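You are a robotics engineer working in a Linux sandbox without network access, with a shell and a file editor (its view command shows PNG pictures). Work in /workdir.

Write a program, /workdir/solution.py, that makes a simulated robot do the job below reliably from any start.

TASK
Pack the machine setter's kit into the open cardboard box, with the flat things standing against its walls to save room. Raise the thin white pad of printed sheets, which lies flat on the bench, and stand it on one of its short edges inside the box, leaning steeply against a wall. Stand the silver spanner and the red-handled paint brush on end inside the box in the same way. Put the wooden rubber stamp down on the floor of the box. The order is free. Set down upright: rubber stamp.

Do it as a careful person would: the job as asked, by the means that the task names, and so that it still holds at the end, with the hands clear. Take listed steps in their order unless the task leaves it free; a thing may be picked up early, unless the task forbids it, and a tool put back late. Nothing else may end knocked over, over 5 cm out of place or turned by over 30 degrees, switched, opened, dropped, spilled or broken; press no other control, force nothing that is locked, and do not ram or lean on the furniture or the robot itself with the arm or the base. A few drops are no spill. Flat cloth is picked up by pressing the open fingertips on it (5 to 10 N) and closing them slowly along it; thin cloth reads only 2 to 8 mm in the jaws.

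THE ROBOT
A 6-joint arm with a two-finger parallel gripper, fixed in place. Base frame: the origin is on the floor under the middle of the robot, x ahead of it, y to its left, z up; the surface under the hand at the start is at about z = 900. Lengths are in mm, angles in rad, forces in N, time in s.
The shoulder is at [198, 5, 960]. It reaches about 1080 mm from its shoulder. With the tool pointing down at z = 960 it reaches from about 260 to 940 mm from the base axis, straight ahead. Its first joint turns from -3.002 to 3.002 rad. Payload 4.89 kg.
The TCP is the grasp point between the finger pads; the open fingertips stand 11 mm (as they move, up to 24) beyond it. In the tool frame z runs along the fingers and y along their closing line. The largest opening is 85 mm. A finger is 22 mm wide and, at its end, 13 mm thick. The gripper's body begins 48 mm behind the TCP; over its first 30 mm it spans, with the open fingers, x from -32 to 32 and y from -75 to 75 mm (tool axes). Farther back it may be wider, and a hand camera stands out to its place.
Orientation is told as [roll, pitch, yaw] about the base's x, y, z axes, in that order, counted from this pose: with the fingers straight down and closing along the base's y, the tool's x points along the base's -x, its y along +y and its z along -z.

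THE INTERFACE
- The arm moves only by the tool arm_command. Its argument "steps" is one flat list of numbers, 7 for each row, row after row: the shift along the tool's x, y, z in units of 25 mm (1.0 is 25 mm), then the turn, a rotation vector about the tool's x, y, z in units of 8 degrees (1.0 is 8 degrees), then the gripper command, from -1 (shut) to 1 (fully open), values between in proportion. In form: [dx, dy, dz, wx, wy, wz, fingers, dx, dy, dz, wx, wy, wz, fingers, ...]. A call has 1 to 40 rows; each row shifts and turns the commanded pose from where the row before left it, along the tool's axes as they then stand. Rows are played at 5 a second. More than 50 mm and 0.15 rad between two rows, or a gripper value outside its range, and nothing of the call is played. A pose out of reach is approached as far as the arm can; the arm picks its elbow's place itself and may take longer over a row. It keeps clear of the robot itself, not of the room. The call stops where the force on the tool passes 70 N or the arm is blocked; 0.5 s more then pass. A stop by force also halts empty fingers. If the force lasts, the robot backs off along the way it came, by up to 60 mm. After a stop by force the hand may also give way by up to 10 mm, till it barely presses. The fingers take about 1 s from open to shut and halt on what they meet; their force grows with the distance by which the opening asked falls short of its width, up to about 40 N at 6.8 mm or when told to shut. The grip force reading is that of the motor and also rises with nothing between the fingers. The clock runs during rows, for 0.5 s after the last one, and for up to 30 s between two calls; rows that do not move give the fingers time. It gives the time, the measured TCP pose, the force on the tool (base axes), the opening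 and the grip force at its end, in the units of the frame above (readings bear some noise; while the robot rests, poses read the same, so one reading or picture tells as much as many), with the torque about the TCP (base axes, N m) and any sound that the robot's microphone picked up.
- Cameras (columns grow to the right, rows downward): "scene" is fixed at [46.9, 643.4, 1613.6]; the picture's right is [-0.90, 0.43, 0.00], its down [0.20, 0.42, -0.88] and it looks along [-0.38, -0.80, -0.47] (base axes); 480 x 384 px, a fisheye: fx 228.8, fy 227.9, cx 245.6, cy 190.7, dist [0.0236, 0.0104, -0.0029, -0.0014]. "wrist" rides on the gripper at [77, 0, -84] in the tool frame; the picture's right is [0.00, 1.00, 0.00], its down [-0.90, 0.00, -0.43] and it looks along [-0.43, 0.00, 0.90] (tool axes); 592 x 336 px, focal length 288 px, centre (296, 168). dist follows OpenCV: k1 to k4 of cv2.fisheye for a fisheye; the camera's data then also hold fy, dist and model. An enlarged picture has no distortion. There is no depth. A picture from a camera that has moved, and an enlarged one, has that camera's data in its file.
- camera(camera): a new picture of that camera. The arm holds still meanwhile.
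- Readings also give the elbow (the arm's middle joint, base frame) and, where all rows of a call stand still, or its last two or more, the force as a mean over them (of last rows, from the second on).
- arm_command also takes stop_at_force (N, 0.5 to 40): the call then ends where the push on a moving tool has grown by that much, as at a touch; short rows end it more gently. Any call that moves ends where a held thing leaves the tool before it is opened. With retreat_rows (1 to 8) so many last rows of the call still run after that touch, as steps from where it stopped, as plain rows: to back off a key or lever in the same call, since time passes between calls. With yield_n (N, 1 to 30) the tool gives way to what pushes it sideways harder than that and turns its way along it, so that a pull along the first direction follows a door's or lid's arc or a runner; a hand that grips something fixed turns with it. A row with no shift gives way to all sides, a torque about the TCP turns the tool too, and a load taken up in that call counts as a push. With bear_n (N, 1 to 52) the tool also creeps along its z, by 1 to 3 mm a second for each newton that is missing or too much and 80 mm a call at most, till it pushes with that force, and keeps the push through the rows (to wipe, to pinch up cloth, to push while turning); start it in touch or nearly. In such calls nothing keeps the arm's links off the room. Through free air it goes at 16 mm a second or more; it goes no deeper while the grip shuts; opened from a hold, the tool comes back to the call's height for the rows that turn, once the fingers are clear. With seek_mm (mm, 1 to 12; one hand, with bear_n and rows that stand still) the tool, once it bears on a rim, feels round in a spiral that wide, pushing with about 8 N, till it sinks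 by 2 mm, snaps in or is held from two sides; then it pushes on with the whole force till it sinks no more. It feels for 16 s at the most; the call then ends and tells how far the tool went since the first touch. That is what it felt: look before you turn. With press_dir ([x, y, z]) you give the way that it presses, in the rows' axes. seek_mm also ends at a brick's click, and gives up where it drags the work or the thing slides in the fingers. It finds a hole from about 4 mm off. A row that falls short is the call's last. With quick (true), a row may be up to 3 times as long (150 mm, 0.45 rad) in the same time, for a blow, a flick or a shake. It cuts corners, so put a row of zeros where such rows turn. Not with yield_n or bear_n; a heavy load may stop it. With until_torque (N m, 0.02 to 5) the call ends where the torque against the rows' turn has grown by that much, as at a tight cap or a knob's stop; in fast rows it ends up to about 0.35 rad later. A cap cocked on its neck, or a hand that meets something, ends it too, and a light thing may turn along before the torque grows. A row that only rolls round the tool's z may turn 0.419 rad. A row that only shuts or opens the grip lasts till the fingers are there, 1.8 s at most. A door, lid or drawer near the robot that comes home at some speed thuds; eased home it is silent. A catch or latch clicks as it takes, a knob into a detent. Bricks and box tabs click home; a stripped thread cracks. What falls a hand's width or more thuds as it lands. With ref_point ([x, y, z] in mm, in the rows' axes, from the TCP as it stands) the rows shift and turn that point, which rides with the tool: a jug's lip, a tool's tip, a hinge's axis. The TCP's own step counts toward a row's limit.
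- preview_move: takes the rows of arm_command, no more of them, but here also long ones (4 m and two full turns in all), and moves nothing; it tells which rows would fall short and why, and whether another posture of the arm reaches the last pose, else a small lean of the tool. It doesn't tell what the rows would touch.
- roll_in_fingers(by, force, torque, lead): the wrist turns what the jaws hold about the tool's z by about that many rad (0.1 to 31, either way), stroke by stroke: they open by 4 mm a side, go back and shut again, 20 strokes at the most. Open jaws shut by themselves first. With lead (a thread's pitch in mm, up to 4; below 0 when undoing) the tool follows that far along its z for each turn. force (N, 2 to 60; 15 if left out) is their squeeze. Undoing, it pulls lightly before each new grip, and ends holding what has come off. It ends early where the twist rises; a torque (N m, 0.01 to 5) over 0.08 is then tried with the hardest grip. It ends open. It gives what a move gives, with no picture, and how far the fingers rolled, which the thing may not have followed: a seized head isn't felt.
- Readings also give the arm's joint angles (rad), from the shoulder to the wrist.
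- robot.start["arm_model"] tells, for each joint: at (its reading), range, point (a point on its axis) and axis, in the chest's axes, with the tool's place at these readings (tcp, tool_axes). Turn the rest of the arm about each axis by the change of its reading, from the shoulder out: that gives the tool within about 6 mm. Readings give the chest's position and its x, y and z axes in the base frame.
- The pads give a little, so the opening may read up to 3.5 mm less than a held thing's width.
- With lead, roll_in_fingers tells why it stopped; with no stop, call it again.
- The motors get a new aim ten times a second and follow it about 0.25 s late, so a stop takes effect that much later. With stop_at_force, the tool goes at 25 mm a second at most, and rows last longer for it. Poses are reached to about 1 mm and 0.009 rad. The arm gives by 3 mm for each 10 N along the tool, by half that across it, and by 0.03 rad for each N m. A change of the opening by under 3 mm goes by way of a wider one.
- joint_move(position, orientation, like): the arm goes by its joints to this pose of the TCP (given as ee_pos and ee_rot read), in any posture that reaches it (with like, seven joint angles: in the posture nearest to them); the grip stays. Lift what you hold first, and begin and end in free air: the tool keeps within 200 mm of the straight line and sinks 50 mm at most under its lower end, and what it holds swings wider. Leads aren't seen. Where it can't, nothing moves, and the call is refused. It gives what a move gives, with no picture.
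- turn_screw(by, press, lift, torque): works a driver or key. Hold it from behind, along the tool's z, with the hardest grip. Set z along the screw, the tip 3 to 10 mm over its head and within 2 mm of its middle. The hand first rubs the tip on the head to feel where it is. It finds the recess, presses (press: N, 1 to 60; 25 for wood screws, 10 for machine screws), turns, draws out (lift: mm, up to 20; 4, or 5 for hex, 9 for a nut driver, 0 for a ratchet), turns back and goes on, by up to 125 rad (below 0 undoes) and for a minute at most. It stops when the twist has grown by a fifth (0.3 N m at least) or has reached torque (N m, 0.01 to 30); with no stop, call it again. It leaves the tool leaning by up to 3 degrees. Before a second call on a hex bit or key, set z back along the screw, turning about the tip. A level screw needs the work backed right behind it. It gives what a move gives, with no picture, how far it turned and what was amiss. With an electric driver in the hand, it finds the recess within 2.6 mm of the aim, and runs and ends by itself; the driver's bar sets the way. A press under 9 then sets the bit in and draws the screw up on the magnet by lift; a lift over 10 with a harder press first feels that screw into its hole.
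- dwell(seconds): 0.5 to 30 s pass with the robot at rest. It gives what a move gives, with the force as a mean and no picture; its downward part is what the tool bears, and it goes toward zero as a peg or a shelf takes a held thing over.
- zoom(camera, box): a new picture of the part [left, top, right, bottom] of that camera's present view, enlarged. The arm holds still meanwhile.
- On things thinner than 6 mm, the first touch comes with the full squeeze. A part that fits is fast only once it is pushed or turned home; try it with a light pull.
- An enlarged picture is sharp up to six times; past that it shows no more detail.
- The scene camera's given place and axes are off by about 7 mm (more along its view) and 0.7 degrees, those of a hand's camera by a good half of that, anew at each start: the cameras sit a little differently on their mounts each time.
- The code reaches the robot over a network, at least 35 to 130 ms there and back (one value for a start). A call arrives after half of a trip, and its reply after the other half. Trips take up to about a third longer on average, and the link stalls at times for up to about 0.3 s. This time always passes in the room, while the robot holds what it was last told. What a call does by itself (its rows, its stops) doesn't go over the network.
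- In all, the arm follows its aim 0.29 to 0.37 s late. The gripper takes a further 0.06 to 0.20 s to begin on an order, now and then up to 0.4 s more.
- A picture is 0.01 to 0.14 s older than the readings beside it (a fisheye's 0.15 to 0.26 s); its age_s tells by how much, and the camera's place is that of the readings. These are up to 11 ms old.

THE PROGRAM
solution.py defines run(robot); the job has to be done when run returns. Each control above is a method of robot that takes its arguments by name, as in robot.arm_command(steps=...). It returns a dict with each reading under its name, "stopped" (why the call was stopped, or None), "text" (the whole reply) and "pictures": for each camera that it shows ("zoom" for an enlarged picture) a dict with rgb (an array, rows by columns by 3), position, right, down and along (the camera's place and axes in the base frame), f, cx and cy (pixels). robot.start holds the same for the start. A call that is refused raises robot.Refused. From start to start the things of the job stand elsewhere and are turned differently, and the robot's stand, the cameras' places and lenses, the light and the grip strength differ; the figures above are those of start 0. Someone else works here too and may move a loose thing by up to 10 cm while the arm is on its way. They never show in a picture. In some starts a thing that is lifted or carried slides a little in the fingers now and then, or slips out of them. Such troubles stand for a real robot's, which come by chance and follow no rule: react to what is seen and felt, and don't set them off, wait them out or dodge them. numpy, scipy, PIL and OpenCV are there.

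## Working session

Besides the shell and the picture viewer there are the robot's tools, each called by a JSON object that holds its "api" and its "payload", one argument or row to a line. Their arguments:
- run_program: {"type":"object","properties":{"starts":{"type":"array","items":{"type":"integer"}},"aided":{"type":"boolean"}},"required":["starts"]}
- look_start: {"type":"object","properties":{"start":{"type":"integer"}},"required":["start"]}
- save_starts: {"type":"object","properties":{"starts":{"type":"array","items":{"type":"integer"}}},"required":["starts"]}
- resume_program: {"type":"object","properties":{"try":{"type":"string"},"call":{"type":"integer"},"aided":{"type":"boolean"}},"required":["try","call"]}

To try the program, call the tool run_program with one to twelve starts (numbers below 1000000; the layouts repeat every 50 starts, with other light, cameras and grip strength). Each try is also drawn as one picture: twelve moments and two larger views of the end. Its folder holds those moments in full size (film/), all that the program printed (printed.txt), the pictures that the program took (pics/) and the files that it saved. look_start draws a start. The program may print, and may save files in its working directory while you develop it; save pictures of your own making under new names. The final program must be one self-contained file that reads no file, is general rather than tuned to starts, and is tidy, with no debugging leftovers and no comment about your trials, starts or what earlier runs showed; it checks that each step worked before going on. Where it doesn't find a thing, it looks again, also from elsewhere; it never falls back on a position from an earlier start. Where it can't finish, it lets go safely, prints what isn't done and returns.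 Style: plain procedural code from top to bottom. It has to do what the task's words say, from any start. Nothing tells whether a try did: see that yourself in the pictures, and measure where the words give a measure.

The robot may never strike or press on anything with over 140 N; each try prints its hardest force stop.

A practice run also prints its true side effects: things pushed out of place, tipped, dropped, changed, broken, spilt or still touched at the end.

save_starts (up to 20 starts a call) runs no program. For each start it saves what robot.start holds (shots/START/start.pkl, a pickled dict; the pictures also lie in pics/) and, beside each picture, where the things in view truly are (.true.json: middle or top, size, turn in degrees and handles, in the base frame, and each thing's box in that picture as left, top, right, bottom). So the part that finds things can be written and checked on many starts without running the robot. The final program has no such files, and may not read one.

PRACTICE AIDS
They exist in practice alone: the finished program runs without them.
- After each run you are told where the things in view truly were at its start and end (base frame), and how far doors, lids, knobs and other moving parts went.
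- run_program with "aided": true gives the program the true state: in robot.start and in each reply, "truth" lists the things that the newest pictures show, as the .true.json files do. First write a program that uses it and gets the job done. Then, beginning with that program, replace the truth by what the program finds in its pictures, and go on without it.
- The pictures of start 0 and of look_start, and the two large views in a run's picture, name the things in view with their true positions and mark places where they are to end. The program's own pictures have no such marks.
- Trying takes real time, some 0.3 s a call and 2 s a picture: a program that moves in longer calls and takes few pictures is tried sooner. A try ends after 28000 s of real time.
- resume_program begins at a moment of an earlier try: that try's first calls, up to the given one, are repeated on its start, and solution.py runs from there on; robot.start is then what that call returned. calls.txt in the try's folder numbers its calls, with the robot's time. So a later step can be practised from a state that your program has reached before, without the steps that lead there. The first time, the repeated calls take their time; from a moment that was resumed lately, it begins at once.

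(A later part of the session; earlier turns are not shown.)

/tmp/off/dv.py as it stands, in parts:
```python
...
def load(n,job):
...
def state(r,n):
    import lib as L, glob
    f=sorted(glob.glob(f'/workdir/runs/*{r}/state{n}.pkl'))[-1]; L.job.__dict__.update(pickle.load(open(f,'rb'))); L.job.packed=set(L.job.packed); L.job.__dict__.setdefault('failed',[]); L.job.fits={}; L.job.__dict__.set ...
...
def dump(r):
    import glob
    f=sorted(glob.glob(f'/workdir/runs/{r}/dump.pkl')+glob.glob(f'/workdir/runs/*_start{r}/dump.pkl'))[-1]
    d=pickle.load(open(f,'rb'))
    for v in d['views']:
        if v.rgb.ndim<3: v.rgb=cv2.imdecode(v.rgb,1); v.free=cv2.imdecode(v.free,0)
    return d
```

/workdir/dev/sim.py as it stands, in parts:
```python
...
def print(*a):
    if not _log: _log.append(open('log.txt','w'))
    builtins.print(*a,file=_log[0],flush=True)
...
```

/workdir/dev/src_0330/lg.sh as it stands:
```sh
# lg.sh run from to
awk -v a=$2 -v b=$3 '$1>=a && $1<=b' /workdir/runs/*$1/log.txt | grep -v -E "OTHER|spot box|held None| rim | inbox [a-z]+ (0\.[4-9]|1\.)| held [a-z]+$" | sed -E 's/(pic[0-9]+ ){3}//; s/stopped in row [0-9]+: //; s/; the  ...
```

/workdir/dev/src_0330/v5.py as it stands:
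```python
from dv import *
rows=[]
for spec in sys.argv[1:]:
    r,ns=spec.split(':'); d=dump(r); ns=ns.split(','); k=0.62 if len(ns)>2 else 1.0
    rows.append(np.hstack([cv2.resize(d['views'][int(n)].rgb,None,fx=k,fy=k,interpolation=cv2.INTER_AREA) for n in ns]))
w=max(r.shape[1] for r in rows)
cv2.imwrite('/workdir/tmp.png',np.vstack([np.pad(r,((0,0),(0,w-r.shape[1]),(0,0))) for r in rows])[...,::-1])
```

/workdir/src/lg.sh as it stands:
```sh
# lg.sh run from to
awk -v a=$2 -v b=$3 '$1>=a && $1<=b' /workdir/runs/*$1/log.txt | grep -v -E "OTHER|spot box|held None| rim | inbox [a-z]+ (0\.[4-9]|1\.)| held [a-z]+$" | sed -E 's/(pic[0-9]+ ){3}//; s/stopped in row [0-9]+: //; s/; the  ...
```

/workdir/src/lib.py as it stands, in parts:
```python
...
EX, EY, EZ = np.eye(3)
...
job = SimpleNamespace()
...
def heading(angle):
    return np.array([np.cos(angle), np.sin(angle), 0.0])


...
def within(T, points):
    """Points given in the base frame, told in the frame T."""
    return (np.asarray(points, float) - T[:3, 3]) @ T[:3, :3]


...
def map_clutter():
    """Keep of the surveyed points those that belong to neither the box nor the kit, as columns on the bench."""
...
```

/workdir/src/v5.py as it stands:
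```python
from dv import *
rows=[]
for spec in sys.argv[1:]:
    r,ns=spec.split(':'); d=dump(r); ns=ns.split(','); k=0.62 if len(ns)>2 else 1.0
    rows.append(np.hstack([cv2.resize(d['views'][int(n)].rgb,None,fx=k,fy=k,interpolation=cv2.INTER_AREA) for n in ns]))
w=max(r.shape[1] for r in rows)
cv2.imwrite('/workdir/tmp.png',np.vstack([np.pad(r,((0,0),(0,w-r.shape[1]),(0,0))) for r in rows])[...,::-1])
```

{"api": "run_program", "payload": {
  "starts": [174,175,176,177,178,179,180,181,182,183,186,192],
  "aided": true
}}

```text
start 174: the program ran to its end; ended at 624 s after 181 calls; force stops 0; side effects: none; picture: runs/041_start174/film.png
truly, at the start (base frame, mm): pad of moulding recipe sheets middle [501.0, -34.0, 903.0], turned 51.0 degrees; open cardboard box middle [340.0, -411.0, 1000.0], turned -138.0 degrees; spanner middle [886.0, 176.0, 904.0], turned 23.0 degrees; paint brush middle [841.0, -49.0, 908.0], turned 54.0 degrees; rubber stamp middle [146.0, -543.0, 939.0], turned -129.0 degrees; carton top [343.0, -412.0, 906.0], turned -138.0 degrees
truly, at the end (base frame, mm): pad of moulding recipe sheets middle [427.0, -337.0, 978.0], turned 41.0 degrees; open cardboard box middle [343.0, -406.0, 1000.0], turned -139.0 degrees; spanner middle [298.0, -352.0, 990.0], turned -50.0 degrees; paint brush middle [260.0, -487.0, 1016.0], turned 39.0 degrees; rubber stamp middle [348.0, -408.0, 945.0], turned 41.0 degrees; carton top [346.0, -407.0, 906.0], turned -139.0 degrees; cup lid middle [264.0, -670.0, 1004.0], turned -130.0 degrees; yellow reset key middle [564.0, -585.0, 952.0], slid to -0.0 (shut 0.0, open 3.0); green belt on key middle [504.0, -645.0, 952.0], slid to -0.0 (shut 0.0, open 3.0); blue find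 part key middle [599.0, -549.0, 952.0], slid to -0.0 (shut 0.0, open 3.0)
truly, parts that move: tester ram slides from 0 (shut) to 58 (open) mm: 0 at the start, 0 to 0 on the way, 0 at the end; kitchen scale tare button slides from 0 (shut) to 2 (open) mm: -0 at the start, -0 to -0 on the way, -0 at the end; green test key slides from 0 (shut) to 3 (open) mm: -0 at the start, -0 to -0 on the way, -0 at the end; blue air valve turns from 0 (shut) to 90 (open) degrees: 0 at the start, 0 to 0 on the way, 0 at the end; blue find part key slides from 0 (shut) to 3 (open) mm: -0 at the start, -0 to -0 on the way, -0 at the end; feed handwheel turns from 0 (shut) to 360 (open) degrees: -0 at the start, -0 to -0 on the way, -0 at the end; red belt off key slides from 0 (shut) to 3 (open) mm: -0 at the start, -0 to -0 on the way, -0 at the end; green belt on key slides from 0 (shut) to 3 (open) mm: -0 at the start, -0 to -0 on the way, -0 at the end
 100.5 setback stamp the stamp slipped out of the fingers call35
 407.9 setback brush the brush slipped out of the fingers call119
4 packed

start 175: the program ran to its end; ended at 1292 s after 366 calls; force stops 0; side effects: none; picture: runs/041_start175/film.png
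truly, at the start (base frame, mm): pad of moulding recipe sheets middle [451.0, 379.0, 903.0], turned 129.0 degrees; open cardboard box middle [570.0, -68.0, 1000.0], turned 83.0 degrees; spanner middle [504.0, 813.0, 904.0], turned -98.0 degrees; paint brush middle [640.0, 486.0, 908.0], turned 114.0 degrees; rubber stamp middle [860.0, -499.0, 939.0], turned -65.0 degrees
truly, at the end (base frame, mm): pad of moulding recipe sheets middle [555.0, -179.0, 978.0], turned -97.0 degrees; open cardboard box middle [570.0, -70.0, 1000.0], turned 83.0 degrees; spanner middle [492.0, -66.0, 991.0], turned -5.0 degrees; paint brush middle [581.0, 27.0, 1013.0], turned -96.0 degrees; rubber stamp middle [566.0, -77.0, 945.0], turned -101.0 degrees; cup lid middle [657.0, -305.0, 1004.0], turned -85.0 degrees
truly, parts that move: tester ram slides from 0 (shut) to 58 (open) mm: 0 at the start, 0 to 0 on the way, 0 at the end; kitchen scale tare button slides from 0 (shut) to 2 (open) mm: -0 at the start, -0 to -0 on the way, -0 at the end; blue air valve turns from 0 (shut) to 90 (open) degrees: 0 at the start, 0 to 0 on the way, 0 at the end; green test key slides from 0 (shut) to 3 (open) mm: -0 at the start, -0 to -0 on the way, -0 at the end; feed handwheel turns from 0 (shut) to 360 (open) degrees: -0 at the start, -0 to -0 on the way, -0 at the end; red emergency stop button slides from 0 (shut) to 6 (open) mm: 0 at the start, 0 to 0 on the way, 0 at the end; red main switch turns from -90 (shut) to 0 (open) degrees: 0 at the start, 0 to 0 on the way, 0 at the end; yellow reset key slides from 0 (shut) to 3 (open) mm: -0 at the start, -0 to -0 on the way, -0 at the end
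 208.2 setback brush the brush slipped out of the fingers call69
 875.8 setback spanner the spanner slipped out of the fingers call252
4 packed

start 176: the program ran to its end; ended at 1137 s after 458 calls; force stops 0; side effects: stamp tipped; cup was pushed out of place; cup was pushed out of place; stamp was dropped, not set down; picture: runs/041_start176/film.png
truly, at the start (base frame, mm): pad of moulding recipe sheets middle [578.0, -169.0, 903.0], turned -12.0 degrees; open cardboard box middle [332.0, -481.0, 1000.0], turned -48.0 degrees; spanner middle [1001.0, 166.0, 904.0], turned 83.0 degrees; paint brush middle [836.0, 20.0, 908.0], turned -152.0 degrees; rubber stamp middle [180.0, -928.0, 939.0], turned -34.0 degrees; carton top [333.0, -477.0, 906.0], turned -48.0 degrees
truly, at the end (base frame, mm): pad of moulding recipe sheets middle [279.0, -533.0, 978.0], turned 42.0 degrees; open cardboard box middle [334.0, -483.0, 1000.0], turned -48.0 degrees; spanner middle [408.0, -556.0, 991.0], turned 129.0 degrees; paint brush middle [389.0, -434.0, 1013.0], turned -137.0 degrees; rubber stamp middle [243.0, -900.0, 916.0], turned -103.0 degrees; carton top [335.0, -480.0, 906.0], turned -48.0 degrees; cup lid middle [358.0, -818.0, 998.0], turned -109.0 degrees; plastic cup middle [330.0, -807.0, 957.0], turned -109.0 degrees; feed handwheel middle [402.0, -889.0, 1000.0], turned to -0.0 degrees (shut 0.0, open 360.0); plastic cup middle [193.0, -954.0, 953.0], turned -136.0 degrees; ink pad middle [86.0, -988.0, 908.0], turned -135.0 degrees; red belt off key middle [504.0, -786.0, 952.0], slid to -0.0 (shut 0.0, open 3.0); green belt on key middle [539.0, -751.0, 952.0], slid to -0.0 (shut 0.0, open 3.0); red emergency stop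 button middle [566.0, -827.0, 968.0], slid to 0.0 (shut 0.0, open 6.0)
truly, parts that move: tester ram slides from 0 (shut) to 58 (open) mm: 0 at the start, 0 to 0 on the way, 0 at the end; kitchen scale tare button slides from 0 (shut) to 2 (open) mm: -0 at the start, -0 to -0 on the way, -0 at the end; green test key slides from 0 (shut) to 3 (open) mm: -0 at the start, -0 to -0 on the way, -0 at the end; white back key slides from 0 (shut) to 3 (open) mm: -0 at the start, -0 to -0 on the way, -0 at the end; black forward key slides from 0 (shut) to 3 (open) mm: -0 at the start, -0 to -0 on the way, -0 at the end; green belt on key slides from 0 (shut) to 3 (open) mm: -0 at the start, -0 to -0 on the way, -0 at the end; yellow reset key slides from 0 (shut) to 3 (open) mm: -0 at the start, -0 to -0 on the way, -0 at the end; feed handwheel turns from 0 (shut) to 360 (open) degrees: -0 at the start, -0 to -0 on the way, -0 at the end
Not done: the stamp is not packed (the stamp was not found).
 156.7 setback stamp the stamp slipped out of the fingers call70
 252.9 setback stamp the stamp was not found call120
 641.4 setback spanner the spanner slipped out of the fingers call243
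 938.2 setback stamp the stamp was not found call362
1039.6 setback stamp the stamp was not found call410
1136.6 setback stamp the stamp was not found call458
3 packed

start 177: the program ran to its end; ended at 1037 s after 323 calls; force stops 0; side effects: cup tipped; cup was pushed out of place; picture: runs/041_start177/film.png
truly, at the start (base frame, mm): pad of moulding recipe sheets middle [510.0, -76.0, 903.0], turned 32.0 degrees; open cardboard box middle [393.0, -376.0, 1000.0], turned -48.0 degrees; spanner middle [993.0, 286.0, 904.0], turned 172.0 degrees; paint brush middle [788.0, 103.0, 908.0], turned 67.0 degrees; rubber stamp middle [276.0, -680.0, 939.0], turned 99.0 degrees; carton top [394.0, -373.0, 906.0], turned -48.0 degrees; cup lid middle [230.0, -590.0, 1004.0], turned -130.0 degrees; plastic cup middle [230.0, -590.0, 953.0], turned -130.0 degrees
truly, at the end (base frame, mm): pad of moulding recipe sheets middle [332.0, -288.0, 977.0], turned -47.0 degrees; open cardboard box middle [394.0, -378.0, 1000.0], turned -47.0 degrees; spanner middle [467.0, -450.0, 991.0], turned 131.0 degrees; paint brush middle [389.0, -487.0, 1016.0], turned 134.0 degrees; rubber stamp middle [405.0, -373.0, 945.0], turned -55.0 degrees; plastic cup middle [583.0, -272.0, 953.0], turned -150.0 degrees
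truly, parts that move: kitchen scale tare button slides from 0 (shut) to 2 (open) mm: -0 at the start, -0 to -0 on the way, -0 at the end; green test key slides from 0 (shut) to 3 (open) mm: -0 at the start, -0 to -0 on the way, -0 at the end; blue air valve turns from 0 (shut) to 90 (open) degrees: 0 at the start, 0 to 0 on the way, 0 at the end; tester ram slides from 0 (shut) to 58 (open) mm: 0 at the start, 0 to 0 on the way, 0 at the end; feed handwheel turns from 0 (shut) to 360 (open) degrees: -0 at the start, -0 to -0 on the way, -0 at the end; red belt off key slides from 0 (shut) to 3 (open) mm: -0 at the start, -0 to -0 on the way, -0 at the end; green belt on key slides from 0 (shut) to 3 (open) mm: -0 at the start, -0 to -0 on the way, -0 at the end; yellow reset key slides from 0 (shut) to 3 (open) mm: -0 at the start, -0 to -0 on the way, -0 at the end
 176.3 setback brush the brush slipped out of the fingers call55
 412.7 setback pad the pad slipped out of the fingers call118
 466.0 setback pad the pad slipped out of the fingers call134
 587.5 setback stamp the stamp was not found call182
 840.3 setback spanner the spanner slipped out of the fingers call259
4 packed

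start 178: the program ran to its end; ended at 648 s after 207 calls; force stops 0; side effects: none; picture: runs/041_start178/film.png
truly, at the start (base frame, mm): pad of moulding recipe sheets middle [583.0, -88.0, 903.0], turned -135.0 degrees; open cardboard box middle [385.0, -389.0, 1000.0], turned -45.0 degrees; spanner middle [947.0, 206.0, 904.0], turned 128.0 degrees; paint brush middle [737.0, -120.0, 908.0], turned -129.0 degrees; rubber stamp middle [201.0, -966.0, 939.0], turned -23.0 degrees; carton top [385.0, -385.0, 906.0], turned -45.0 degrees
truly, at the end (base frame, mm): pad of moulding recipe sheets middle [416.0, -433.0, 920.0], turned -143.0 degrees; open cardboard box middle [384.0, -387.0, 1000.0], turned -46.0 degrees; spanner middle [304.0, -316.0, 990.0], turned -50.0 degrees; paint brush middle [349.0, -262.0, 1016.0], turned -122.0 degrees; rubber stamp middle [383.0, -379.0, 945.0], turned 136.0 degrees; carton top [385.0, -384.0, 906.0], turned -46.0 degrees; plastic cup middle [658.0, -346.0, 953.0], turned -150.0 degrees
truly, parts that move: tester ram slides from 0 (shut) to 58 (open) mm: 0 at the start, 0 to 0 on the way, 0 at the end; green test key slides from 0 (shut) to 3 (open) mm: -0 at the start, -0 to -0 on the way, -0 at the end; black forward key slides from 0 (shut) to 3 (open) mm: -0 at the start, -0 to -0 on the way, -0 at the end; blue find part key slides from 0 (shut) to 3 (open) mm: -0 at the start, -0 to -0 on the way, -0 at the end; white back key slides from 0 (shut) to 3 (open) mm: -0 at the start, -0 to -0 on the way, -0 at the end; feed handwheel turns from 0 (shut) to 360 (open) degrees: -0 at the start, -0 to -0 on the way, -0 at the end; green belt on key slides from 0 (shut) to 3 (open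) mm: -0 at the start, -0 to -0 on the way, -0 at the end; red belt off key slides from 0 (shut) to 3 (open) mm: -0 at the start, -0 to -0 on the way, -0 at the end
Not done: the pad is not packed (the hand has no room to take the pad).
 241.3 setback brush the brush slipped out of the fingers call76
 412.8 setback pad the pad slipped out of the fingers call125
 431.4 setback pad the hand has no room to take the pad call136
 460.2 setback pad the hand has no room to take the pad call147
 487.9 setback pad the hand has no room to take the pad call158
 515.6 setback pad the hand has no room to take the pad call169
3 packed

start 179: the program ran to its end; ended at 549 s after 179 calls; force stops 0; side effects: stamp was dropped, not set down; picture: runs/041_start179/film.png
truly, at the start (base frame, mm): pad of moulding recipe sheets middle [501.0, 204.0, 903.0], turned 67.0 degrees; open cardboard box middle [660.0, -76.0, 1000.0], turned 13.0 degrees; spanner middle [486.0, 698.0, 904.0], turned -61.0 degrees; paint brush middle [655.0, 478.0, 908.0], turned -134.0 degrees; rubber stamp middle [538.0, -655.0, 939.0], turned -161.0 degrees; carton top [657.0, -74.0, 906.0], turned 13.0 degrees
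truly, at the end (base frame, mm): pad of moulding recipe sheets middle [547.0, -51.0, 977.0], turned 13.0 degrees; open cardboard box middle [661.0, -76.0, 1000.0], turned 13.0 degrees; spanner middle [642.0, -2.0, 990.0], turned -74.0 degrees; paint brush middle [759.0, -53.0, 1014.0], turned -168.0 degrees; rubber stamp middle [675.0, -149.0, 945.0], turned 26.0 degrees; carton top [658.0, -74.0, 906.0], turned 13.0 degrees; plastic cup middle [742.0, 170.0, 953.0], turned -105.0 degrees
truly, parts that move: tester ram slides from 0 (shut) to 58 (open) mm: 0 at the start, 0 to 0 on the way, 0 at the end; kitchen scale tare button slides from 0 (shut) to 2 (open) mm: -0 at the start, -0 to -0 on the way, -0 at the end; green test key slides from 0 (shut) to 3 (open) mm: -0 at the start, -0 to -0 on the way, -0 at the end; feed handwheel turns from 0 (shut) to 360 (open) degrees: -0 at the start, -0 to -0 on the way, -0 at the end; green belt on key slides from 0 (shut) to 3 (open) mm: -0 at the start, -0 to -0 on the way, -0 at the end; yellow reset key slides from 0 (shut) to 3 (open) mm: -0 at the start, -0 to -0 on the way, -0 at the end; red belt off key slides from 0 (shut) to 3 (open) mm: -0 at the start, -0 to -0 on the way, -0 at the end; blue find part key slides from 0 (shut) to 3 (open) mm: -0 at the start, -0 to -0 on the way, -0 at the end
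 121.0 setback stamp the stamp slipped out of the fingers call45
 352.5 setback pad the pad slipped out of the fingers call115
4 packed

start 180: the program ran to its end; ended at 539 s after 181 calls; force stops 0; side effects: none; picture: runs/041_start180/film.png
truly, at the start (base frame, mm): pad of moulding recipe sheets middle [507.0, 162.0, 903.0], turned -156.0 degrees; open cardboard box middle [543.0, -53.0, 1000.0], turned 0.0 degrees; spanner middle [516.0, 722.0, 904.0], turned 10.0 degrees; paint brush middle [501.0, 377.0, 908.0], turned -86.0 degrees; rubber stamp middle [439.0, -594.0, 939.0], turned 0.0 degrees; carton top [541.0, -50.0, 906.0], turned 0.0 degrees
truly, at the end (base frame, mm): pad of moulding recipe sheets middle [514.0, 291.0, 903.0], turned -161.0 degrees; open cardboard box middle [544.0, -53.0, 1000.0], turned 0.0 degrees; spanner middle [516.0, 722.0, 904.0], turned 10.0 degrees; paint brush middle [546.0, -122.0, 1013.0], turned 87.0 degrees; plastic cup middle [706.0, 170.0, 953.0], turned -105.0 degrees; cracked cup middle [791.0, 250.0, 953.0], turned -85.0 degrees; green test key middle [780.0, 350.0, 947.0], slid to -0.0 (shut 0.0, open 3.0); tester ram middle [880.0, 410.0, 1164.0], slid to 0.0 (shut 0.0, open 58.0); white back key middle [862.0, 85.0, 952.0], slid to -0.0 (shut 0.0, open 3.0)
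truly, parts that move: tester ram slides from 0 (shut) to 58 (open) mm: 0 at the start, 0 to 0 on the way, 0 at the end; kitchen scale tare button slides from 0 (shut) to 2 (open) mm: -0 at the start, -0 to -0 on the way, -0 at the end; green test key slides from 0 (shut) to 3 (open) mm: -0 at the start, -0 to -0 on the way, -0 at the end; black forward key slides from 0 (shut) to 3 (open) mm: -0 at the start, -0 to -0 on the way, -0 at the end; feed handwheel turns from 0 (shut) to 360 (open) degrees: -0 at the start, -0 to -0 on the way, -0 at the end; red belt off key slides from 0 (shut) to 3 (open) mm: -0 at the start, -0 to -0 on the way, -0 at the end; green belt on key slides from 0 (shut) to 3 (open) mm: -0 at the start, -0 to -0 on the way, -0 at the end; yellow reset key slides from 0 (shut) to 3 (open) mm: -0 at the start, -0 to -0 on the way, -0 at the end
Not done: the pad is not packed (row 1 steps farther than a row can; nothing moved).
Not done: the spanner is not packed (row 1 steps farther than a row can; nothing moved).
 109.6 setback stamp the stamp slipped out of the fingers call44
 203.4 setback brush the brush slipped out of the fingers call74
 249.1 setback brush the brush slipped out of the fingers call90
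 311.8 setback brush the brush slipped out of the fingers call110
2 packed

start 181: the program ran to its end; ended at 1078 s after 384 calls; force stops 0; side effects: stamp tipped; picture: runs/041_start181/film.png
truly, at the start (base frame, mm): pad of moulding recipe sheets middle [566.0, -163.0, 903.0], turned 103.0 degrees; open cardboard box middle [303.0, -456.0, 1000.0], turned -40.0 degrees; spanner middle [818.0, -29.0, 904.0], turned 72.0 degrees; paint brush middle [692.0, 101.0, 908.0], turned -120.0 degrees; rubber stamp middle [149.0, -599.0, 939.0], turned -145.0 degrees; carton top [303.0, -452.0, 906.0], turned -40.0 degrees
truly, at the end (base frame, mm): pad of moulding recipe sheets middle [344.0, -504.0, 909.0], turned -151.0 degrees; open cardboard box middle [329.0, -484.0, 1000.0], turned -40.0 degrees; spanner middle [353.0, -400.0, 991.0], turned -131.0 degrees; paint brush middle [243.0, -415.0, 1015.0], turned -37.0 degrees; rubber stamp middle [-18.0, -713.0, 916.0], turned 80.0 degrees; carton top [329.0, -480.0, 906.0], turned -40.0 degrees; cup lid middle [277.0, -727.0, 1004.0], turned -130.0 degrees; plastic cup middle [207.0, -791.0, 953.0], turned -110.0 degrees; plastic cup middle [277.0, -727.0, 953.0], turned -130.0 degrees; feed handwheel middle [331.0, -889.0, 1000.0], turned to -0.0 degrees (shut 0.0, open 360.0); ink pad middle [72.0, -932.0, 908.0], turned -135.0 degrees
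truly, parts that move: tester ram slides from 0 (shut) to 58 (open) mm: 0 at the start, 0 to 0 on the way, 0 at the end; kitchen scale tare button slides from 0 (shut) to 2 (open) mm: -0 at the start, -0 to -0 on the way, -0 at the end; green test key slides from 0 (shut) to 3 (open) mm: -0 at the start, -0 to -0 on the way, -0 at the end; yellow reset key slides from 0 (shut) to 3 (open) mm: -0 at the start, -0 to -0 on the way, -0 at the end; feed handwheel turns from 0 (shut) to 360 (open) degrees: -0 at the start, -0 to -0 on the way, -0 at the end; red belt off key slides from 0 (shut) to 3 (open) mm: -0 at the start, -0 to -0 on the way, -0 at the end; green belt on key slides from 0 (shut) to 3 (open) mm: -0 at the start, -0 to -0 on the way, -0 at the end; blue find part key slides from 0 (shut) to 3 (open) mm: -0 at the start, -0 to -0 on the way, -0 at the end
Not done: the stamp is not packed (the hand has no room to take the stamp).
Not done: the pad is not packed (the hand has no room to take the pad).
 155.1 setback stamp the stamp slipped out of the fingers call66
 351.6 setback stamp the hand has no room to take the stamp call150
 425.1 setback brush the brush slipped out of the fingers call164
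 453.2 setback brush the brush slipped out of the fingers call176
 513.7 setback brush the brush slipped out of the fingers call197
 623.9 setback pad the pad slipped out of the fingers call230
 640.9 setback pad the hand has no room to take the pad call240
 666.4 setback pad the hand has no room to take the pad call251
 692.3 setback pad the hand has no room to take the pad call262
 720.2 setback pad the hand has no room to take the pad call273
 881.8 setback stamp the hand has no room to take the stamp call325
 974.3 setback stamp the hand has no room to take the stamp call353
1066.8 setback stamp the hand has no room to take the stamp call383
2 packed

start 182: the program ran to its end; ended at 590 s after 186 calls; force stops 0; side effects: none; picture: runs/041_start182/film.png
truly, at the start (base frame, mm): pad of moulding recipe sheets middle [546.0, -240.0, 903.0], turned 65.0 degrees; open cardboard box middle [414.0, -488.0, 1000.0], turned -45.0 degrees; spanner middle [828.0, -16.0, 904.0], turned 135.0 degrees; paint brush middle [745.0, -106.0, 908.0], turned -45.0 degrees; rubber stamp middle [304.0, -668.0, 939.0], turned 68.0 degrees
truly, at the end (base frame, mm): pad of moulding recipe sheets middle [335.0, -405.0, 978.0], turned 136.0 degrees; open cardboard box middle [412.0, -482.0, 1000.0], turned -44.0 degrees; spanner middle [532.0, -510.0, 992.0], turned 152.0 degrees; paint brush middle [458.0, -434.0, 1011.0], turned -133.0 degrees; rubber stamp middle [416.0, -488.0, 945.0], turned 133.0 degrees; yellow reset key middle [564.0, -655.0, 952.0], slid to -0.0 (shut 0.0, open 3.0); blue find part key middle [599.0, -620.0, 952.0], slid to -0.0 (shut 0.0, open 3.0); cup lid middle [333.0, -764.0, 1004.0], turned -130.0 degrees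; black forward key middle [634.0, -585.0, 952.0], slid to -0.0 (shut 0.0, open 3.0); green belt on key middle [503.0, -716.0, 952.0], slid to -0.0 (shut 0.0, open 3.0); white back key middle [670.0, -549.0, 952.0], slid to -0.0 (shut 0.0, open 3.0); plastic cup middle [687.0, -446.0, 953.0], turned -150.0 degrees; red main switch middle [622.0, -700.0, 957.0], turned to 0.0 degrees (shut -90.0, open 0.0); plastic cup middle [333.0, -764.0, 953.0], turned -130.0 degrees; red emergency stop button middle [530.0, -792.0, 968.0], slid to 0.0 (shut 0.0, open 6.0); black mode switch middle [714.0, -608.0, 957.0], turned to 0.0 degrees (shut 0.0, open 60.0)
truly, parts that move: tester ram slides from 0 (shut) to 58 (open) mm: 0 at the start, 0 to 0 on the way, 0 at the end; kitchen scale tare button slides from 0 (shut) to 2 (open) mm: -0 at the start, -0 to -0 on the way, -0 at the end; blue air valve turns from 0 (shut) to 90 (open) degrees: 0 at the start, 0 to 0 on the way, 0 at the end; green test key slides from 0 (shut) to 3 (open) mm: -0 at the start, -0 to -0 on the way, -0 at the end; green belt on key slides from 0 (shut) to 3 (open) mm: -0 at the start, -0 to -0 on the way, -0 at the end; yellow reset key slides from 0 (shut) to 3 (open) mm: -0 at the start, -0 to -0 on the way, -0 at the end; red belt off key slides from 0 (shut) to 3 (open) mm: -0 at the start, -0 to -0 on the way, -0 at the end; feed handwheel turns from 0 (shut) to 360 (open) degrees: -0 at the start, -0 to -0 on the way, -0 at the end
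 110.2 setback stamp the stamp slipped out of the fingers call37
 354.7 setback brush the brush slipped out of the fingers call107
 571.5 setback spanner the spanner slipped out of the fingers call175
4 packed

start 183: the program ran to its end; ended at 928 s after 292 calls; force stops 0; side effects: none; picture: runs/041_start183/film.png
truly, at the start (base frame, mm): pad of moulding recipe sheets middle [383.0, 158.0, 903.0], turned -89.0 degrees; open cardboard box middle [480.0, -94.0, 1000.0], turned -170.0 degrees; spanner middle [501.0, 742.0, 904.0], turned -154.0 degrees; paint brush middle [571.0, 477.0, 908.0], turned 50.0 degrees; rubber stamp middle [387.0, -543.0, 939.0], turned -148.0 degrees; plastic cup middle [602.0, 170.0, 953.0], turned -105.0 degrees
truly, at the end (base frame, mm): pad of moulding recipe sheets middle [371.0, -111.0, 978.0], turned 9.0 degrees; open cardboard box middle [477.0, -97.0, 1000.0], turned -171.0 degrees; spanner middle [496.0, -174.0, 991.0], turned 98.0 degrees; paint brush middle [580.0, -84.0, 1013.0], turned -170.0 degrees; rubber stamp middle [482.0, -99.0, 945.0], turned -167.0 degrees; cup lid middle [577.0, -305.0, 1004.0], turned -85.0 degrees; plastic cup middle [577.0, -305.0, 953.0], turned -85.0 degrees
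truly, parts that move: blue find part key slides from 0 (shut) to 3 (open) mm: -0 at the start, -0 to -0 on the way, -0 at the end; black forward key slides from 0 (shut) to 3 (open) mm: -0 at the start, -0 to -0 on the way, -0 at the end; yellow reset key slides from 0 (shut) to 3 (open) mm: -0 at the start, -0 to -0 on the way, -0 at the end; tester ram slides from 0 (shut) to 58 (open) mm: 0 at the start, 0 to 0 on the way, 0 at the end; kitchen scale tare button slides from 0 (shut) to 2 (open) mm: -0 at the start, -0 to -0 on the way, -0 at the end; blue air valve turns from 0 (shut) to 90 (open) degrees: 0 at the start, 0 to 0 on the way, 0 at the end; green test key slides from 0 (shut) to 3 (open) mm: -0 at the start, -0 to -0 on the way, -0 at the end; feed handwheel turns from 0 (shut) to 360 (open) degrees: -0 at the start, -0 to -0 on the way, -0 at the end
 114.9 setback stamp the stamp slipped out of the fingers call44
 332.8 setback brush the brush slipped out of the fingers call105
 375.8 setback brush the brush slipped out of the fingers call121
 561.7 setback brush the brush slipped out of the fingers call173
 587.8 setback brush the brush slipped out of the fingers call185
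 806.6 setback spanner the spanner slipped out of the fingers call251
4 packed

start 186: the program ran to its end; ended at 647 s after 200 calls; force stops 0; side effects: none; picture: runs/041_start186/film.png
truly, at the start (base frame, mm): pad of moulding recipe sheets middle [692.0, -234.0, 903.0], turned -64.0 degrees; open cardboard box middle [405.0, -577.0, 1000.0], turned -44.0 degrees; spanner middle [890.0, 162.0, 904.0], turned 11.0 degrees; paint brush middle [834.0, -92.0, 908.0], turned -41.0 degrees; rubber stamp middle [72.0, -710.0, 939.0], turned -9.0 degrees; carton top [405.0, -573.0, 906.0], turned -44.0 degrees
truly, at the end (base frame, mm): pad of moulding recipe sheets middle [331.0, -488.0, 978.0], turned -47.0 degrees; open cardboard box middle [406.0, -567.0, 1000.0], turned -47.0 degrees; spanner middle [478.0, -643.0, 991.0], turned 133.0 degrees; paint brush middle [439.0, -495.0, 1013.0], turned -137.0 degrees; rubber stamp middle [406.0, -568.0, 945.0], turned 132.0 degrees; carton top [407.0, -564.0, 906.0], turned -47.0 degrees; cup lid middle [355.0, -786.0, 1004.0], turned -130.0 degrees; yellow reset key middle [599.0, -691.0, 952.0], slid to -0.0 (shut 0.0, open 3.0); blue find part key middle [634.0, -655.0, 952.0], slid to -0.0 (shut 0.0, open 3.0); green belt on key middle [539.0, -751.0, 952.0], slid to -0.0 (shut 0.0, open 3.0); black forward key middle [670.0, -620.0, 952.0], slid to -0.0 (shut 0.0, open 3.0)
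truly, parts that move: tester ram slides from 0 (shut) to 58 (open) mm: 0 at the start, 0 to 0 on the way, 0 at the end; kitchen scale tare button slides from 0 (shut) to 2 (open) mm: -0 at the start, -0 to -0 on the way, -0 at the end; green test key slides from 0 (shut) to 3 (open) mm: -0 at the start, -0 to -0 on the way, -0 at the end; black forward key slides from 0 (shut) to 3 (open) mm: -0 at the start, -0 to -0 on the way, -0 at the end; white back key slides from 0 (shut) to 3 (open) mm: -0 at the start, -0 to -0 on the way, -0 at the end; green belt on key slides from 0 (shut) to 3 (open) mm: -0 at the start, -0 to -0 on the way, -0 at the end; yellow reset key slides from 0 (shut) to 3 (open) mm: -0 at the start, -0 to -0 on the way, -0 at the end; feed handwheel turns from 0 (shut) to 360 (open) degrees: -0 at the start, -0 to -0 on the way, -0 at the end
 100.3 setback stamp the stamp slipped out of the fingers call40
 454.3 setback pad the pad slipped out of the fingers call144
4 packed

start 192: the program ran to its end; ended at 836 s after 274 calls; force stops 0; side effects: none; picture: runs/041_start192/film.png
truly, at the start (base frame, mm): pad of moulding recipe sheets middle [684.0, -149.0, 903.0], turned 163.0 degrees; open cardboard box middle [447.0, -486.0, 1000.0], turned -38.0 degrees; spanner middle [952.0, 231.0, 904.0], turned -10.0 degrees; paint brush middle [865.0, 52.0, 908.0], turned 64.0 degrees; carton top [447.0, -482.0, 906.0], turned -38.0 degrees
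truly, at the end (base frame, mm): pad of moulding recipe sheets middle [383.0, -458.0, 909.0], turned -136.0 degrees; open cardboard box middle [447.0, -486.0, 1000.0], turned -38.0 degrees; spanner middle [530.0, -545.0, 991.0], turned 143.0 degrees; paint brush middle [496.0, -428.0, 1014.0], turned -145.0 degrees; rubber stamp middle [468.0, -516.0, 945.0], turned 96.0 degrees; carton top [447.0, -482.0, 906.0], turned -38.0 degrees; blue find part key middle [634.0, -585.0, 952.0], slid to -0.0 (shut 0.0, open 3.0); yellow reset key middle [599.0, -620.0, 952.0], slid to -0.0 (shut 0.0, open 3.0); black forward key middle [670.0, -549.0, 952.0], slid to -0.0 (shut 0.0, open 3.0); plastic cup middle [701.0, -389.0, 953.0], turned -150.0 degrees; white back key middle [705.0, -514.0, 952.0], slid to -0.0 (shut 0.0, open 3.0); green belt on key middle [539.0, -680.0, 952.0], slid to -0.0 (shut 0.0, open 3.0)
truly, parts that move: tester ram slides from 0 (shut) to 58 (open) mm: 0 at the start, 0 to 0 on the way, 0 at the end; kitchen scale tare button slides from 0 (shut) to 2 (open) mm: -0 at the start, -0 to -0 on the way, -0 at the end; green test key slides from 0 (shut) to 3 (open) mm: -0 at the start, -0 to -0 on the way, -0 at the end; blue air valve turns from 0 (shut) to 90 (open) degrees: 0 at the start, 0 to 0 on the way, 0 at the end; feed handwheel turns from 0 (shut) to 360 (open) degrees: -0 at the start, -0 to -0 on the way, -0 at the end; red belt off key slides from 0 (shut) to 3 (open) mm: -0 at the start, -0 to -0 on the way, -0 at the end; green belt on key slides from 0 (shut) to 3 (open) mm: -0 at the start, -0 to -0 on the way, -0 at the end; yellow reset key slides from 0 (shut) to 3 (open) mm: -0 at the start, -0 to -0 on the way, -0 at the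 end
Not done: the pad is not packed (the hand has no room to take the pad).
 155.0 setback stamp there is no free way for the arm call60
 428.7 setback pad the pad slipped out of the fingers call135
 443.7 setback pad the hand has no room to take the pad call146
 471.5 setback pad the hand has no room to take the pad call157
 499.9 setback pad the hand has no room to take the pad call168
 528.9 setback pad the hand has no room to take the pad call179
 590.6 setback spanner the spanner slipped out of the fingers call193
 619.9 setback spanner the spanner slipped out of the fingers call205
 771.1 setback stamp the stamp slipped out of the fingers call255
3 packed
```

```bash
cd /workdir/src; cat syn.txt | grep -c . ; grep "NO" syn.txt; sh lg.sh 041_start180 500 999 | cut -c1-200;  sh lg.sh 041_start192 60 200 | cut -c1-200
```

```text
28
 515 shut 6.00 6
 518 DROP pad 0.94 call179
 538 call180 STOP the held thing left the tool [] rows 39 p [518.3, 252.4, 1165.1] w 0.2 held pad since 23.5
 538 call180 SLIP pad [ 1.4 -0.1 77.8] -> [ 89.2 148.6 200.4] w 0.2 tilt 180 since 23.5 z 1165.1
 538 END {'brush', 'stamp'}
 538 cpu 179.86
 538 TRUE {'pad': (0, [900.0, 906.0]), 'spanner': (1, [898.0, 909.0]), 'brush': (105, [905.0, 1122.0]), 'stamp': (0, [906.0, 984.0
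 92 spot stamp 0.71 [292.0 -889.6 939.0 y77.5] err [-0.8 0.8] -0.5 tilt 0 pic24
 99 spot stamp 0.86 [292.8 -888.1 939.0 y81.1] err [0.9 0.4] 3.1 tilt 0 pic25
 99 move stamp take call52
 109 spot stamp 0.88 [290.8 -888.1 939.0 y78.4] err [0.5 2.4] 0.4 tilt 0 pic26
 118 shut 30.60 32.00
 155 setback stamp there is no free way for the arm call60
```

```bash
cd /workdir/src; sh lg.sh 041_start176 50 260 | cut -c1-170 | grep -v "spot stamp 0.00"; grep OTHER ../runs/041_start17[67]/log.txt | cut -c17-150
```

```text
 115 spot stamp 0.52 [179.5 -928.8 939.0 y139.0] err [ 0. -0.9] -7.0 tilt 0 pic27
 122 spot stamp 0.89 [179.9 -927.9 939.0 y144.0] err [-0.2 0. ] -2.0 tilt 0 pic28
 122 move stamp take call60
 127 spot stamp 0.89 [180.7 -927.1 939.0 y146.5] err [0.1 1.1] 0.5 tilt 0 pic29
 136 shut 31.30 32.00
 139 DROP stamp 0.80 call67
 153 call69 SLIP stamp [-6.8 0. 36.1] -> [-307.4 174.2 214.8] w 66.7 tilt 85 since 17.1 z 1197.5
 156 call70 SLIP stamp [-307.4 174.2 214.8] -> [-298.1 170.8 225.8] w 0.0 tilt 89 since 20.3 z 1197.7
 156 dropped call70
 156 setback stamp the stamp slipped out of the fingers call70
 163 MOVED stamp [ 180. -928. 939.] -34.00 -> [ 243. -900. 916.] -103.00 tilt 89 pic30
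 176 deep stamp 0.17 [238.9 -410.9 928.8 y42.4] pic35 err [-475.6 -114. ] -34.6 tilt 89 my 108 dz 13 pic35
 202 spot stamp 0.37 [573.4 -663.1 922.0 y48.1] err [-305.1 268.6] -28.9 tilt 89 pic37
 248 spot stamp 0.54 [247.6 -892.7 922.0 y140.5] err [-8.2 2.8] 63.5 tilt 89 pic52
 252 spot stamp 0.59 [247.8 -901.2 939.0 y-11.2] err [0.1 5. ] -88.2 tilt 89 pic53
 252 setback stamp the stamp was not found call120
 254 move brush shift call121
t176/log.txt: 163.5 OTHER cup lid [ 358. -818.  998.] tilt 36 nearest 75.83 pic30
t176/log.txt: 163.5 OTHER plastic cup [ 330. -807.  957.] tilt 36 nearest 45.97 pic30
t176/log.txt: 163.5 OTHER plastic cup [ 193. -954.  953.] tilt 0 nearest 110.60 pic30
t176/log.txt: 549.4 OTHER plastic cup [1245.   14.  996.] tilt 0 nearest 768.95 pic74
t176/log.txt: 780.2 OTHER cup lid [ 832. -582.  904.] tilt 0 nearest 537.78 pic106
t177/log.txt: 101.7 OTHER cup lid [ 212. -499.  939.] tilt 82 nearest 113.27 pic13
t177/log.txt: 101.7 OTHER plastic cup [ 223. -548.  932.] tilt 82 nearest 47.48 pic13
t177/log.txt: 534.0 OTHER cup lid [ 771. -389.  904.] tilt 0 nearest 570.79 pic48
t177/log.txt: 759.2 OTHER plastic cup [1209.  120.  996.] tilt 0 nearest 739.86 pic80
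```

```bash
cd /workdir/src; sh lg.sh 041_start177 0 150 | cut -c1-170 | grep -v "spot stamp 0.00"; cat ../runs/041_start177/calls.txt | sed -n 22,42p | cut -c1-150; ls ../runs/041_start177/ | head -30 | tr '\n' ' '
```

```text
 26 spot brush 0.78 [784.9 101.2 908.5 y66.9] err [-2.9 2.2] -0.1 tilt 0 pic10
 26 spot pad 0.73 [507.3 -76.8 903.0 y31.7] err [-2.7 0.7] -0.3 tilt 0 pic10
 26 spot spanner 0.77 [992.5 283.5 904.5 y171.4] err [0.2 2.6] -0.6 tilt 1 pic10
 26 spot stamp 0.80 [274.6 -682.6 939.0 y97.0] err [-2.4 1.7] -2.0 tilt 0 pic10
 67 move stamp take call25
 73 spot stamp 0.92 [277.0 -682.7 939.0 y102.8] err [-2.8 -0.5] 3.8 tilt 0 pic12
 82 shut 31.00 32.00
 101 call33 SLIP stamp [ 3.4 -0.5 20.3] -> [ 2.8 -4.5 18.3] w 30.2 tilt 12 since 19.2 z 1189.3
 101 over pic13 inhand [ 2.8 -4.5 18.3] model [ 0.4 -0.9 20.3] tilt 12 model 0 call34
 114 floor True 1.90
 129 MOVED stamp [ 398. -369. 1171.] -57.00 -> [ 402. -368. 945.] -58.00 tilt 0 pic14
 129 move brush take call41
 139 spot brush 0.80 [786.6 98.5 908.5 y67.5] err [-4.7 -0.5] 0.5 tilt 0 pic15
 145 touch 0.23
22 26.7 s camera
23 65.4 s arm_command
24 67.4 s arm_command
25 67.5 s camera
26 73.7 s arm_command
27 73.7 s camera
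28 75.0 s arm_command
29 78.7 s arm_command
30 82.5 s arm_command
31 84.0 s arm_command
32 85.6 s arm_command
33 101.7 s arm_command
34 101.8 s camera
35 110.4 s arm_command
36 111.9 s arm_command
37 114.4 s arm_command
38 118.5 s arm_command
39 121.0 s arm_command
40 129.9 s arm_command
41 129.9 s camera
42 139.3 s arm_command
calls.txt dump.pkl film film.png log.txt pics printed.txt solution.py state107.pkl state117.pkl state118.pkl state129.pkl state134.pkl state135.pkl state182.pkl state193.pkl state207.pkl state214.pkl state231.pkl state246.pkl state25.pkl state259.pkl state274.pkl state287.pkl state301.pkl state313.pkl state34.pkl state41.pkl state55.pkl state66.pkl 
```

```bash
cd /workdir/src; python v15.py 041_start177:25; cp ../tmp.png ../tmp1.png; python v5.py 041_start177:8,9,10,11,12,13; cat > q.py <<'E'
from dv import *
from lib import *
d=dump('041_start177')
for v in d['views'][:14]: print(v.n,[(t['name'][-3:],t['centre'],t.get('tilt')) for t in v.truth if t['name'] in('plastic cup',)])
state('041_start177',25)
print(within(job.bench,[230,-590,953]))
E
python q.py
```

```text
041_start177:25 base [-286.   42.   60.] {'brush': (array([154., 627.]), 732), 'pad': (array([ 84., 305.]), 454), 'spanner': (array([172., 903.]), 975), 'stamp': (array([ 349., -288.]), 716)}
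0 []
1 []
2 []
3 []
4 [('cup', [583.0, -272.0, 953.0], 0)]
5 [('cup', [583.0, -272.0, 953.0], 0)]
6 [('cup', [583.0, -272.0, 953.0], 0)]
7 [('cup', [583.0, -272.0, 953.0], 0)]
8 [('cup', [583.0, -272.0, 953.0], 0)]
9 [('cup', [230.0, -590.0, 953.0], 0), ('cup', [159.0, -654.0, 953.0], 0)]
10 [('cup', [159.0, -654.0, 953.0], 0), ('cup', [230.0, -590.0, 953.0], 0)]
11 [('cup', [583.0, -272.0, 953.0], 0)]
12 [('cup', [230.0, -590.0, 953.0], 0), ('cup', [159.0, -654.0, 953.0], 0)]
13 [('cup', [583.0, -272.0, 953.0], 0), ('cup', [223.0, -548.0, 932.0], 82), ('cup', [159.0, -654.0, 953.0], 0)]
[ 251.46725679 -254.15677695   53.        ]
```

View /workdir/tmp1.png

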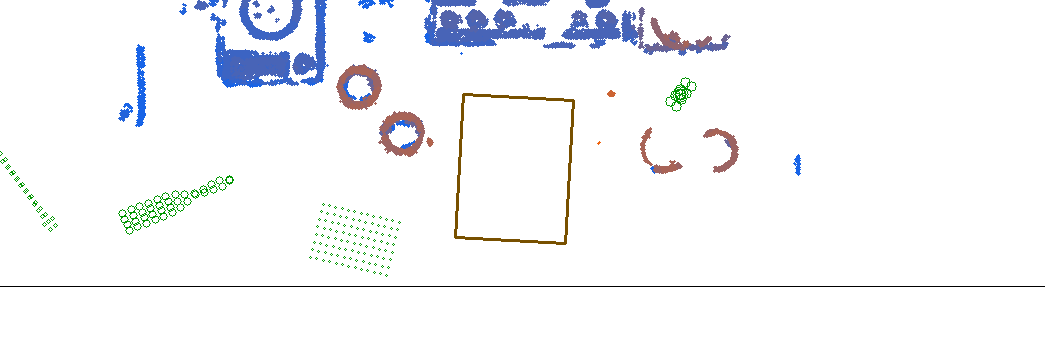

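View /workdir/tmp.png

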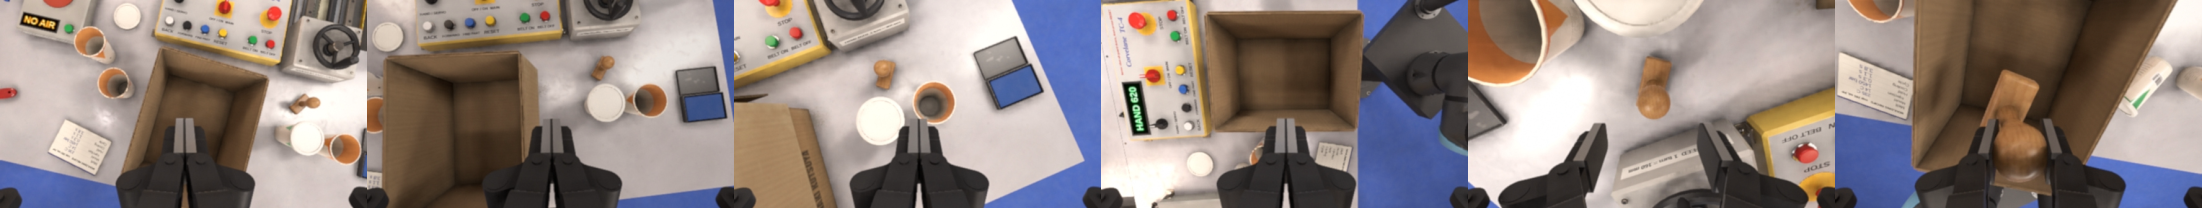

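```bash
cd /workdir/src; cat > t40.py <<'E'
# how completely are cups mapped
from dv import *
from lib import *
import glob,os
if not os.path.exists('../data/cups.pkl'):
    out=[]
    for f in sorted(glob.glob('/workdir/runs/0[34][0-9]_*/')):
        r=f.split('/')[3]
        st=sorted(glob.glob(f+'state*.pkl'),key=lambda s:int(s.split('state')[1][:-4]))
        if not st or int(st[0].split('state')[1][:-4])>70 or r[:3] not in('033','034','035','039','041'): continue
        j=pickle.load(open(st[0],'rb')); d=pickle.load(open(f+'dump.pkl','rb')); cups=[]
        for v in d['views'][:13]:
            for t in v.truth or []:
                if t['name'] in('plastic cup','cracked cup') and t['centre'][2]<960 and all(np.linalg.norm(np.array(t['centre'])-c)>5 for c in cups): cups.append(np.array(t['centre'])); sz=t['size']
        out.append((r,j,cups))
    print(sz); pickle.dump(out,open('../data/cups.pkl','wb'))
ring=np.array([heading(a) for a in np.arange(24)*np.pi/12])
W=[]
for r,j,cups in pickle.load(open('../data/cups.pkl','rb')):
    job.__dict__.update(j); map_clutter()
    w=[job.clutter.query(np.vstack([c+ring*39+48*EZ,c+48*EZ]))[0][:24].max().round() for c in cups]; W+=w
    if max(w)>float(sys.argv[1]): print(r,w,job.clutter.n)
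print(np.percentile(W,[25,50,75,90,100]))
E
python t40.py 30
```

```text
[71.0, 71.0, 105.0]
033_start134 [np.float64(6.0), np.float64(9.0), np.float64(31.0), np.float64(45.0)] 26282
033_start139 [np.float64(4.0), np.float64(13.0), np.float64(31.0), np.float64(41.0)] 25702
033_start140 [np.float64(8.0), np.float64(22.0), np.float64(65.0)] 25418
033_start142 [np.float64(6.0), np.float64(27.0), np.float64(33.0)] 23646
033_start143 [np.float64(11.0), np.float64(50.0), np.float64(71.0)] 13884
033_start144 [np.float64(6.0), np.float64(31.0), np.float64(23.0)] 19736
034_start146 [np.float64(13.0), np.float64(53.0), np.float64(114.0)] 17370
034_start147 [np.float64(4.0), np.float64(32.0), np.float64(35.0)] 25086
035_start153 [np.float64(18.0), np.float64(17.0), np.float64(17.0), np.float64(32.0)] 24710
035_start156 [np.float64(12.0), np.float64(35.0), np.float64(20.0)] 25050
035_start157 [np.float64(6.0), np.float64(28.0), np.float64(77.0)] 19998
039_start165 [np.float64(5.0), np.float64(47.0), np.float64(23.0)] 18068
039_start166 [np.float64(6.0), np.float64(4.0), np.float64(66.0), np.float64(58.0)] 24622
039_start167 [np.float64(4.0), np.float64(4.0), np.float64(35.0), np.float64(112.0)] 24208
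039_start169 [np.float64(5.0), np.float64(4.0), np.float64(42.0), np.float64(57.0)] 25882
039_start172 [np.float64(4.0), np.float64(7.0), np.float64(68.0), np.float64(40.0)] 25054
039_start206 [np.float64(11.0), np.float64(32.0), np.float64(24.0)] 26144
041_start174 [np.float64(6.0), np.float64(8.0), np.float64(67.0), np.float64(41.0)] 25658
041_start177 [np.float64(4.0), np.float64(7.0), np.float64(47.0), np.float64(34.0)] 27386
041_start181 [np.float64(3.0), np.float64(26.0), np.float64(24.0), np.float64(94.0)] 24560
041_start182 [np.float64(6.0), np.float64(47.0), np.float64(50.0)] 18362
041_start186 [np.float64(8.0), np.float64(27.0), np.float64(35.0)] 23050
041_start192 [np.float64(4.0), np.float64(39.0), np.float64(26.0)] 20936
[  4.    7.   22.   40.2 114. ]
```

```bash
cd /workdir/src; grep -n "def surface_points" -A48 b_pics.py c_find.py | cut -d- -f3-; grep -n "def sweep_to" -B12 -A18 b_pics.py | cut -d- -f3-; python v5.py 034_start146:8,9,10,11,12 ; cp ../tmp.png ../tmp1.png;  python v5.py 039_start167:7,8,9,10,11; python -c "
import cv2,numpy as np
cv2.imwrite('/workdir/tmp.png',np.vstack([cv2.imread('/workdir/tmp1.png'),cv2.imread('/workdir/tmp.png')]))"
```

```text
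b_pics.py:191:def surface_points(views, masks, heights):
    """Points on the edges of what the views show, by sweeping a level plane through these heights."""
    details = []
    for view, mask in zip(views, masks):
        grey = log_colour(view).mean(2)
        detail = blur(grey, 0.9) - blur(grey, 2.5)
        details.append(detail / np.sqrt(cv2.blur(detail ** 2, (7, 7)) + 1e-5) * mask)
    clouds = []
    for view, detail in zip(views, details):
        others = np.argsort([np.linalg.norm(other.pose[:3, 3] - view.pose[:3, 3]) for other in views])[1:5]
        v, u = np.nonzero(detail ** 2 > 0.7)
        v, u = v[(u + v) % 2 == 0], u[(u + v) % 2 == 0]
        scores = np.zeros((len(heights), len(others), len(u)), np.float32)
        for (k, z), (n, other) in product(enumerate(heights), enumerate(others)):
            warp = plane_map(views[other], pose(z * EZ)) @ np.linalg.inv(plane_map(view, pose(z * EZ)))
            seen = cv2.warpPerspective(details[other], warp, detail.shape[::-1], flags=cv2.WARP_INVERSE_MAP | 1)
            unlike = cv2.subtract(seen, detail)
            scores[k, n] = 1 - cv2.blur(cv2.multiply(unlike, unlike), (7, 7))[v, u]
        scores = np.sort(scores, 1)[:, -2:].mean(1)
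        level, best = scores.argmax(0), scores.max(0)
        rival = np.where(np.abs(np.arange(len(heights))[:, None] - level) > 2, scores, -1).max(0)
        sure = (best > 0.62) & (best - rival > 0.2) & (level > 0)
        clouds.append(at_height(view, np.column_stack([u, v])[sure], heights[level[sure]]))
    points = np.vstack(clouds)
    votes = sum((cKDTree(cloud).query(points, distance_upper_bound=7)[0] < 7).astype(int) for cloud in clouds)
    return points[votes >= 2]


def survey_views(shift=0.0):
    """Pictures from a zigzag above the bench, from its left end to its right."""
    views = []
    for count, along in enumerate(np.arange(680, -640, -90) + shift):
        spot = placed(job.bench, [[240 if count % 2 else 130, along, 0]])[0] - ARM_BASE
        spot *= min(1, (790 if count % 2 else 700) / np.hypot(*spot[:2]))
        views.append(sweep_to(spot + ARM_BASE, (4 if count % 2 else -7) * DEG))
    return [view for view in views if view]




 place)

drop)



--------------------------------------------------------------- the survey

90:def sweep_to(spot, tilt):

 ARM_BASE) * [1, 1, 0])
10):

 EZ, turn(EZ, 12 * DEG) @ out)




 radii).min(1)
```

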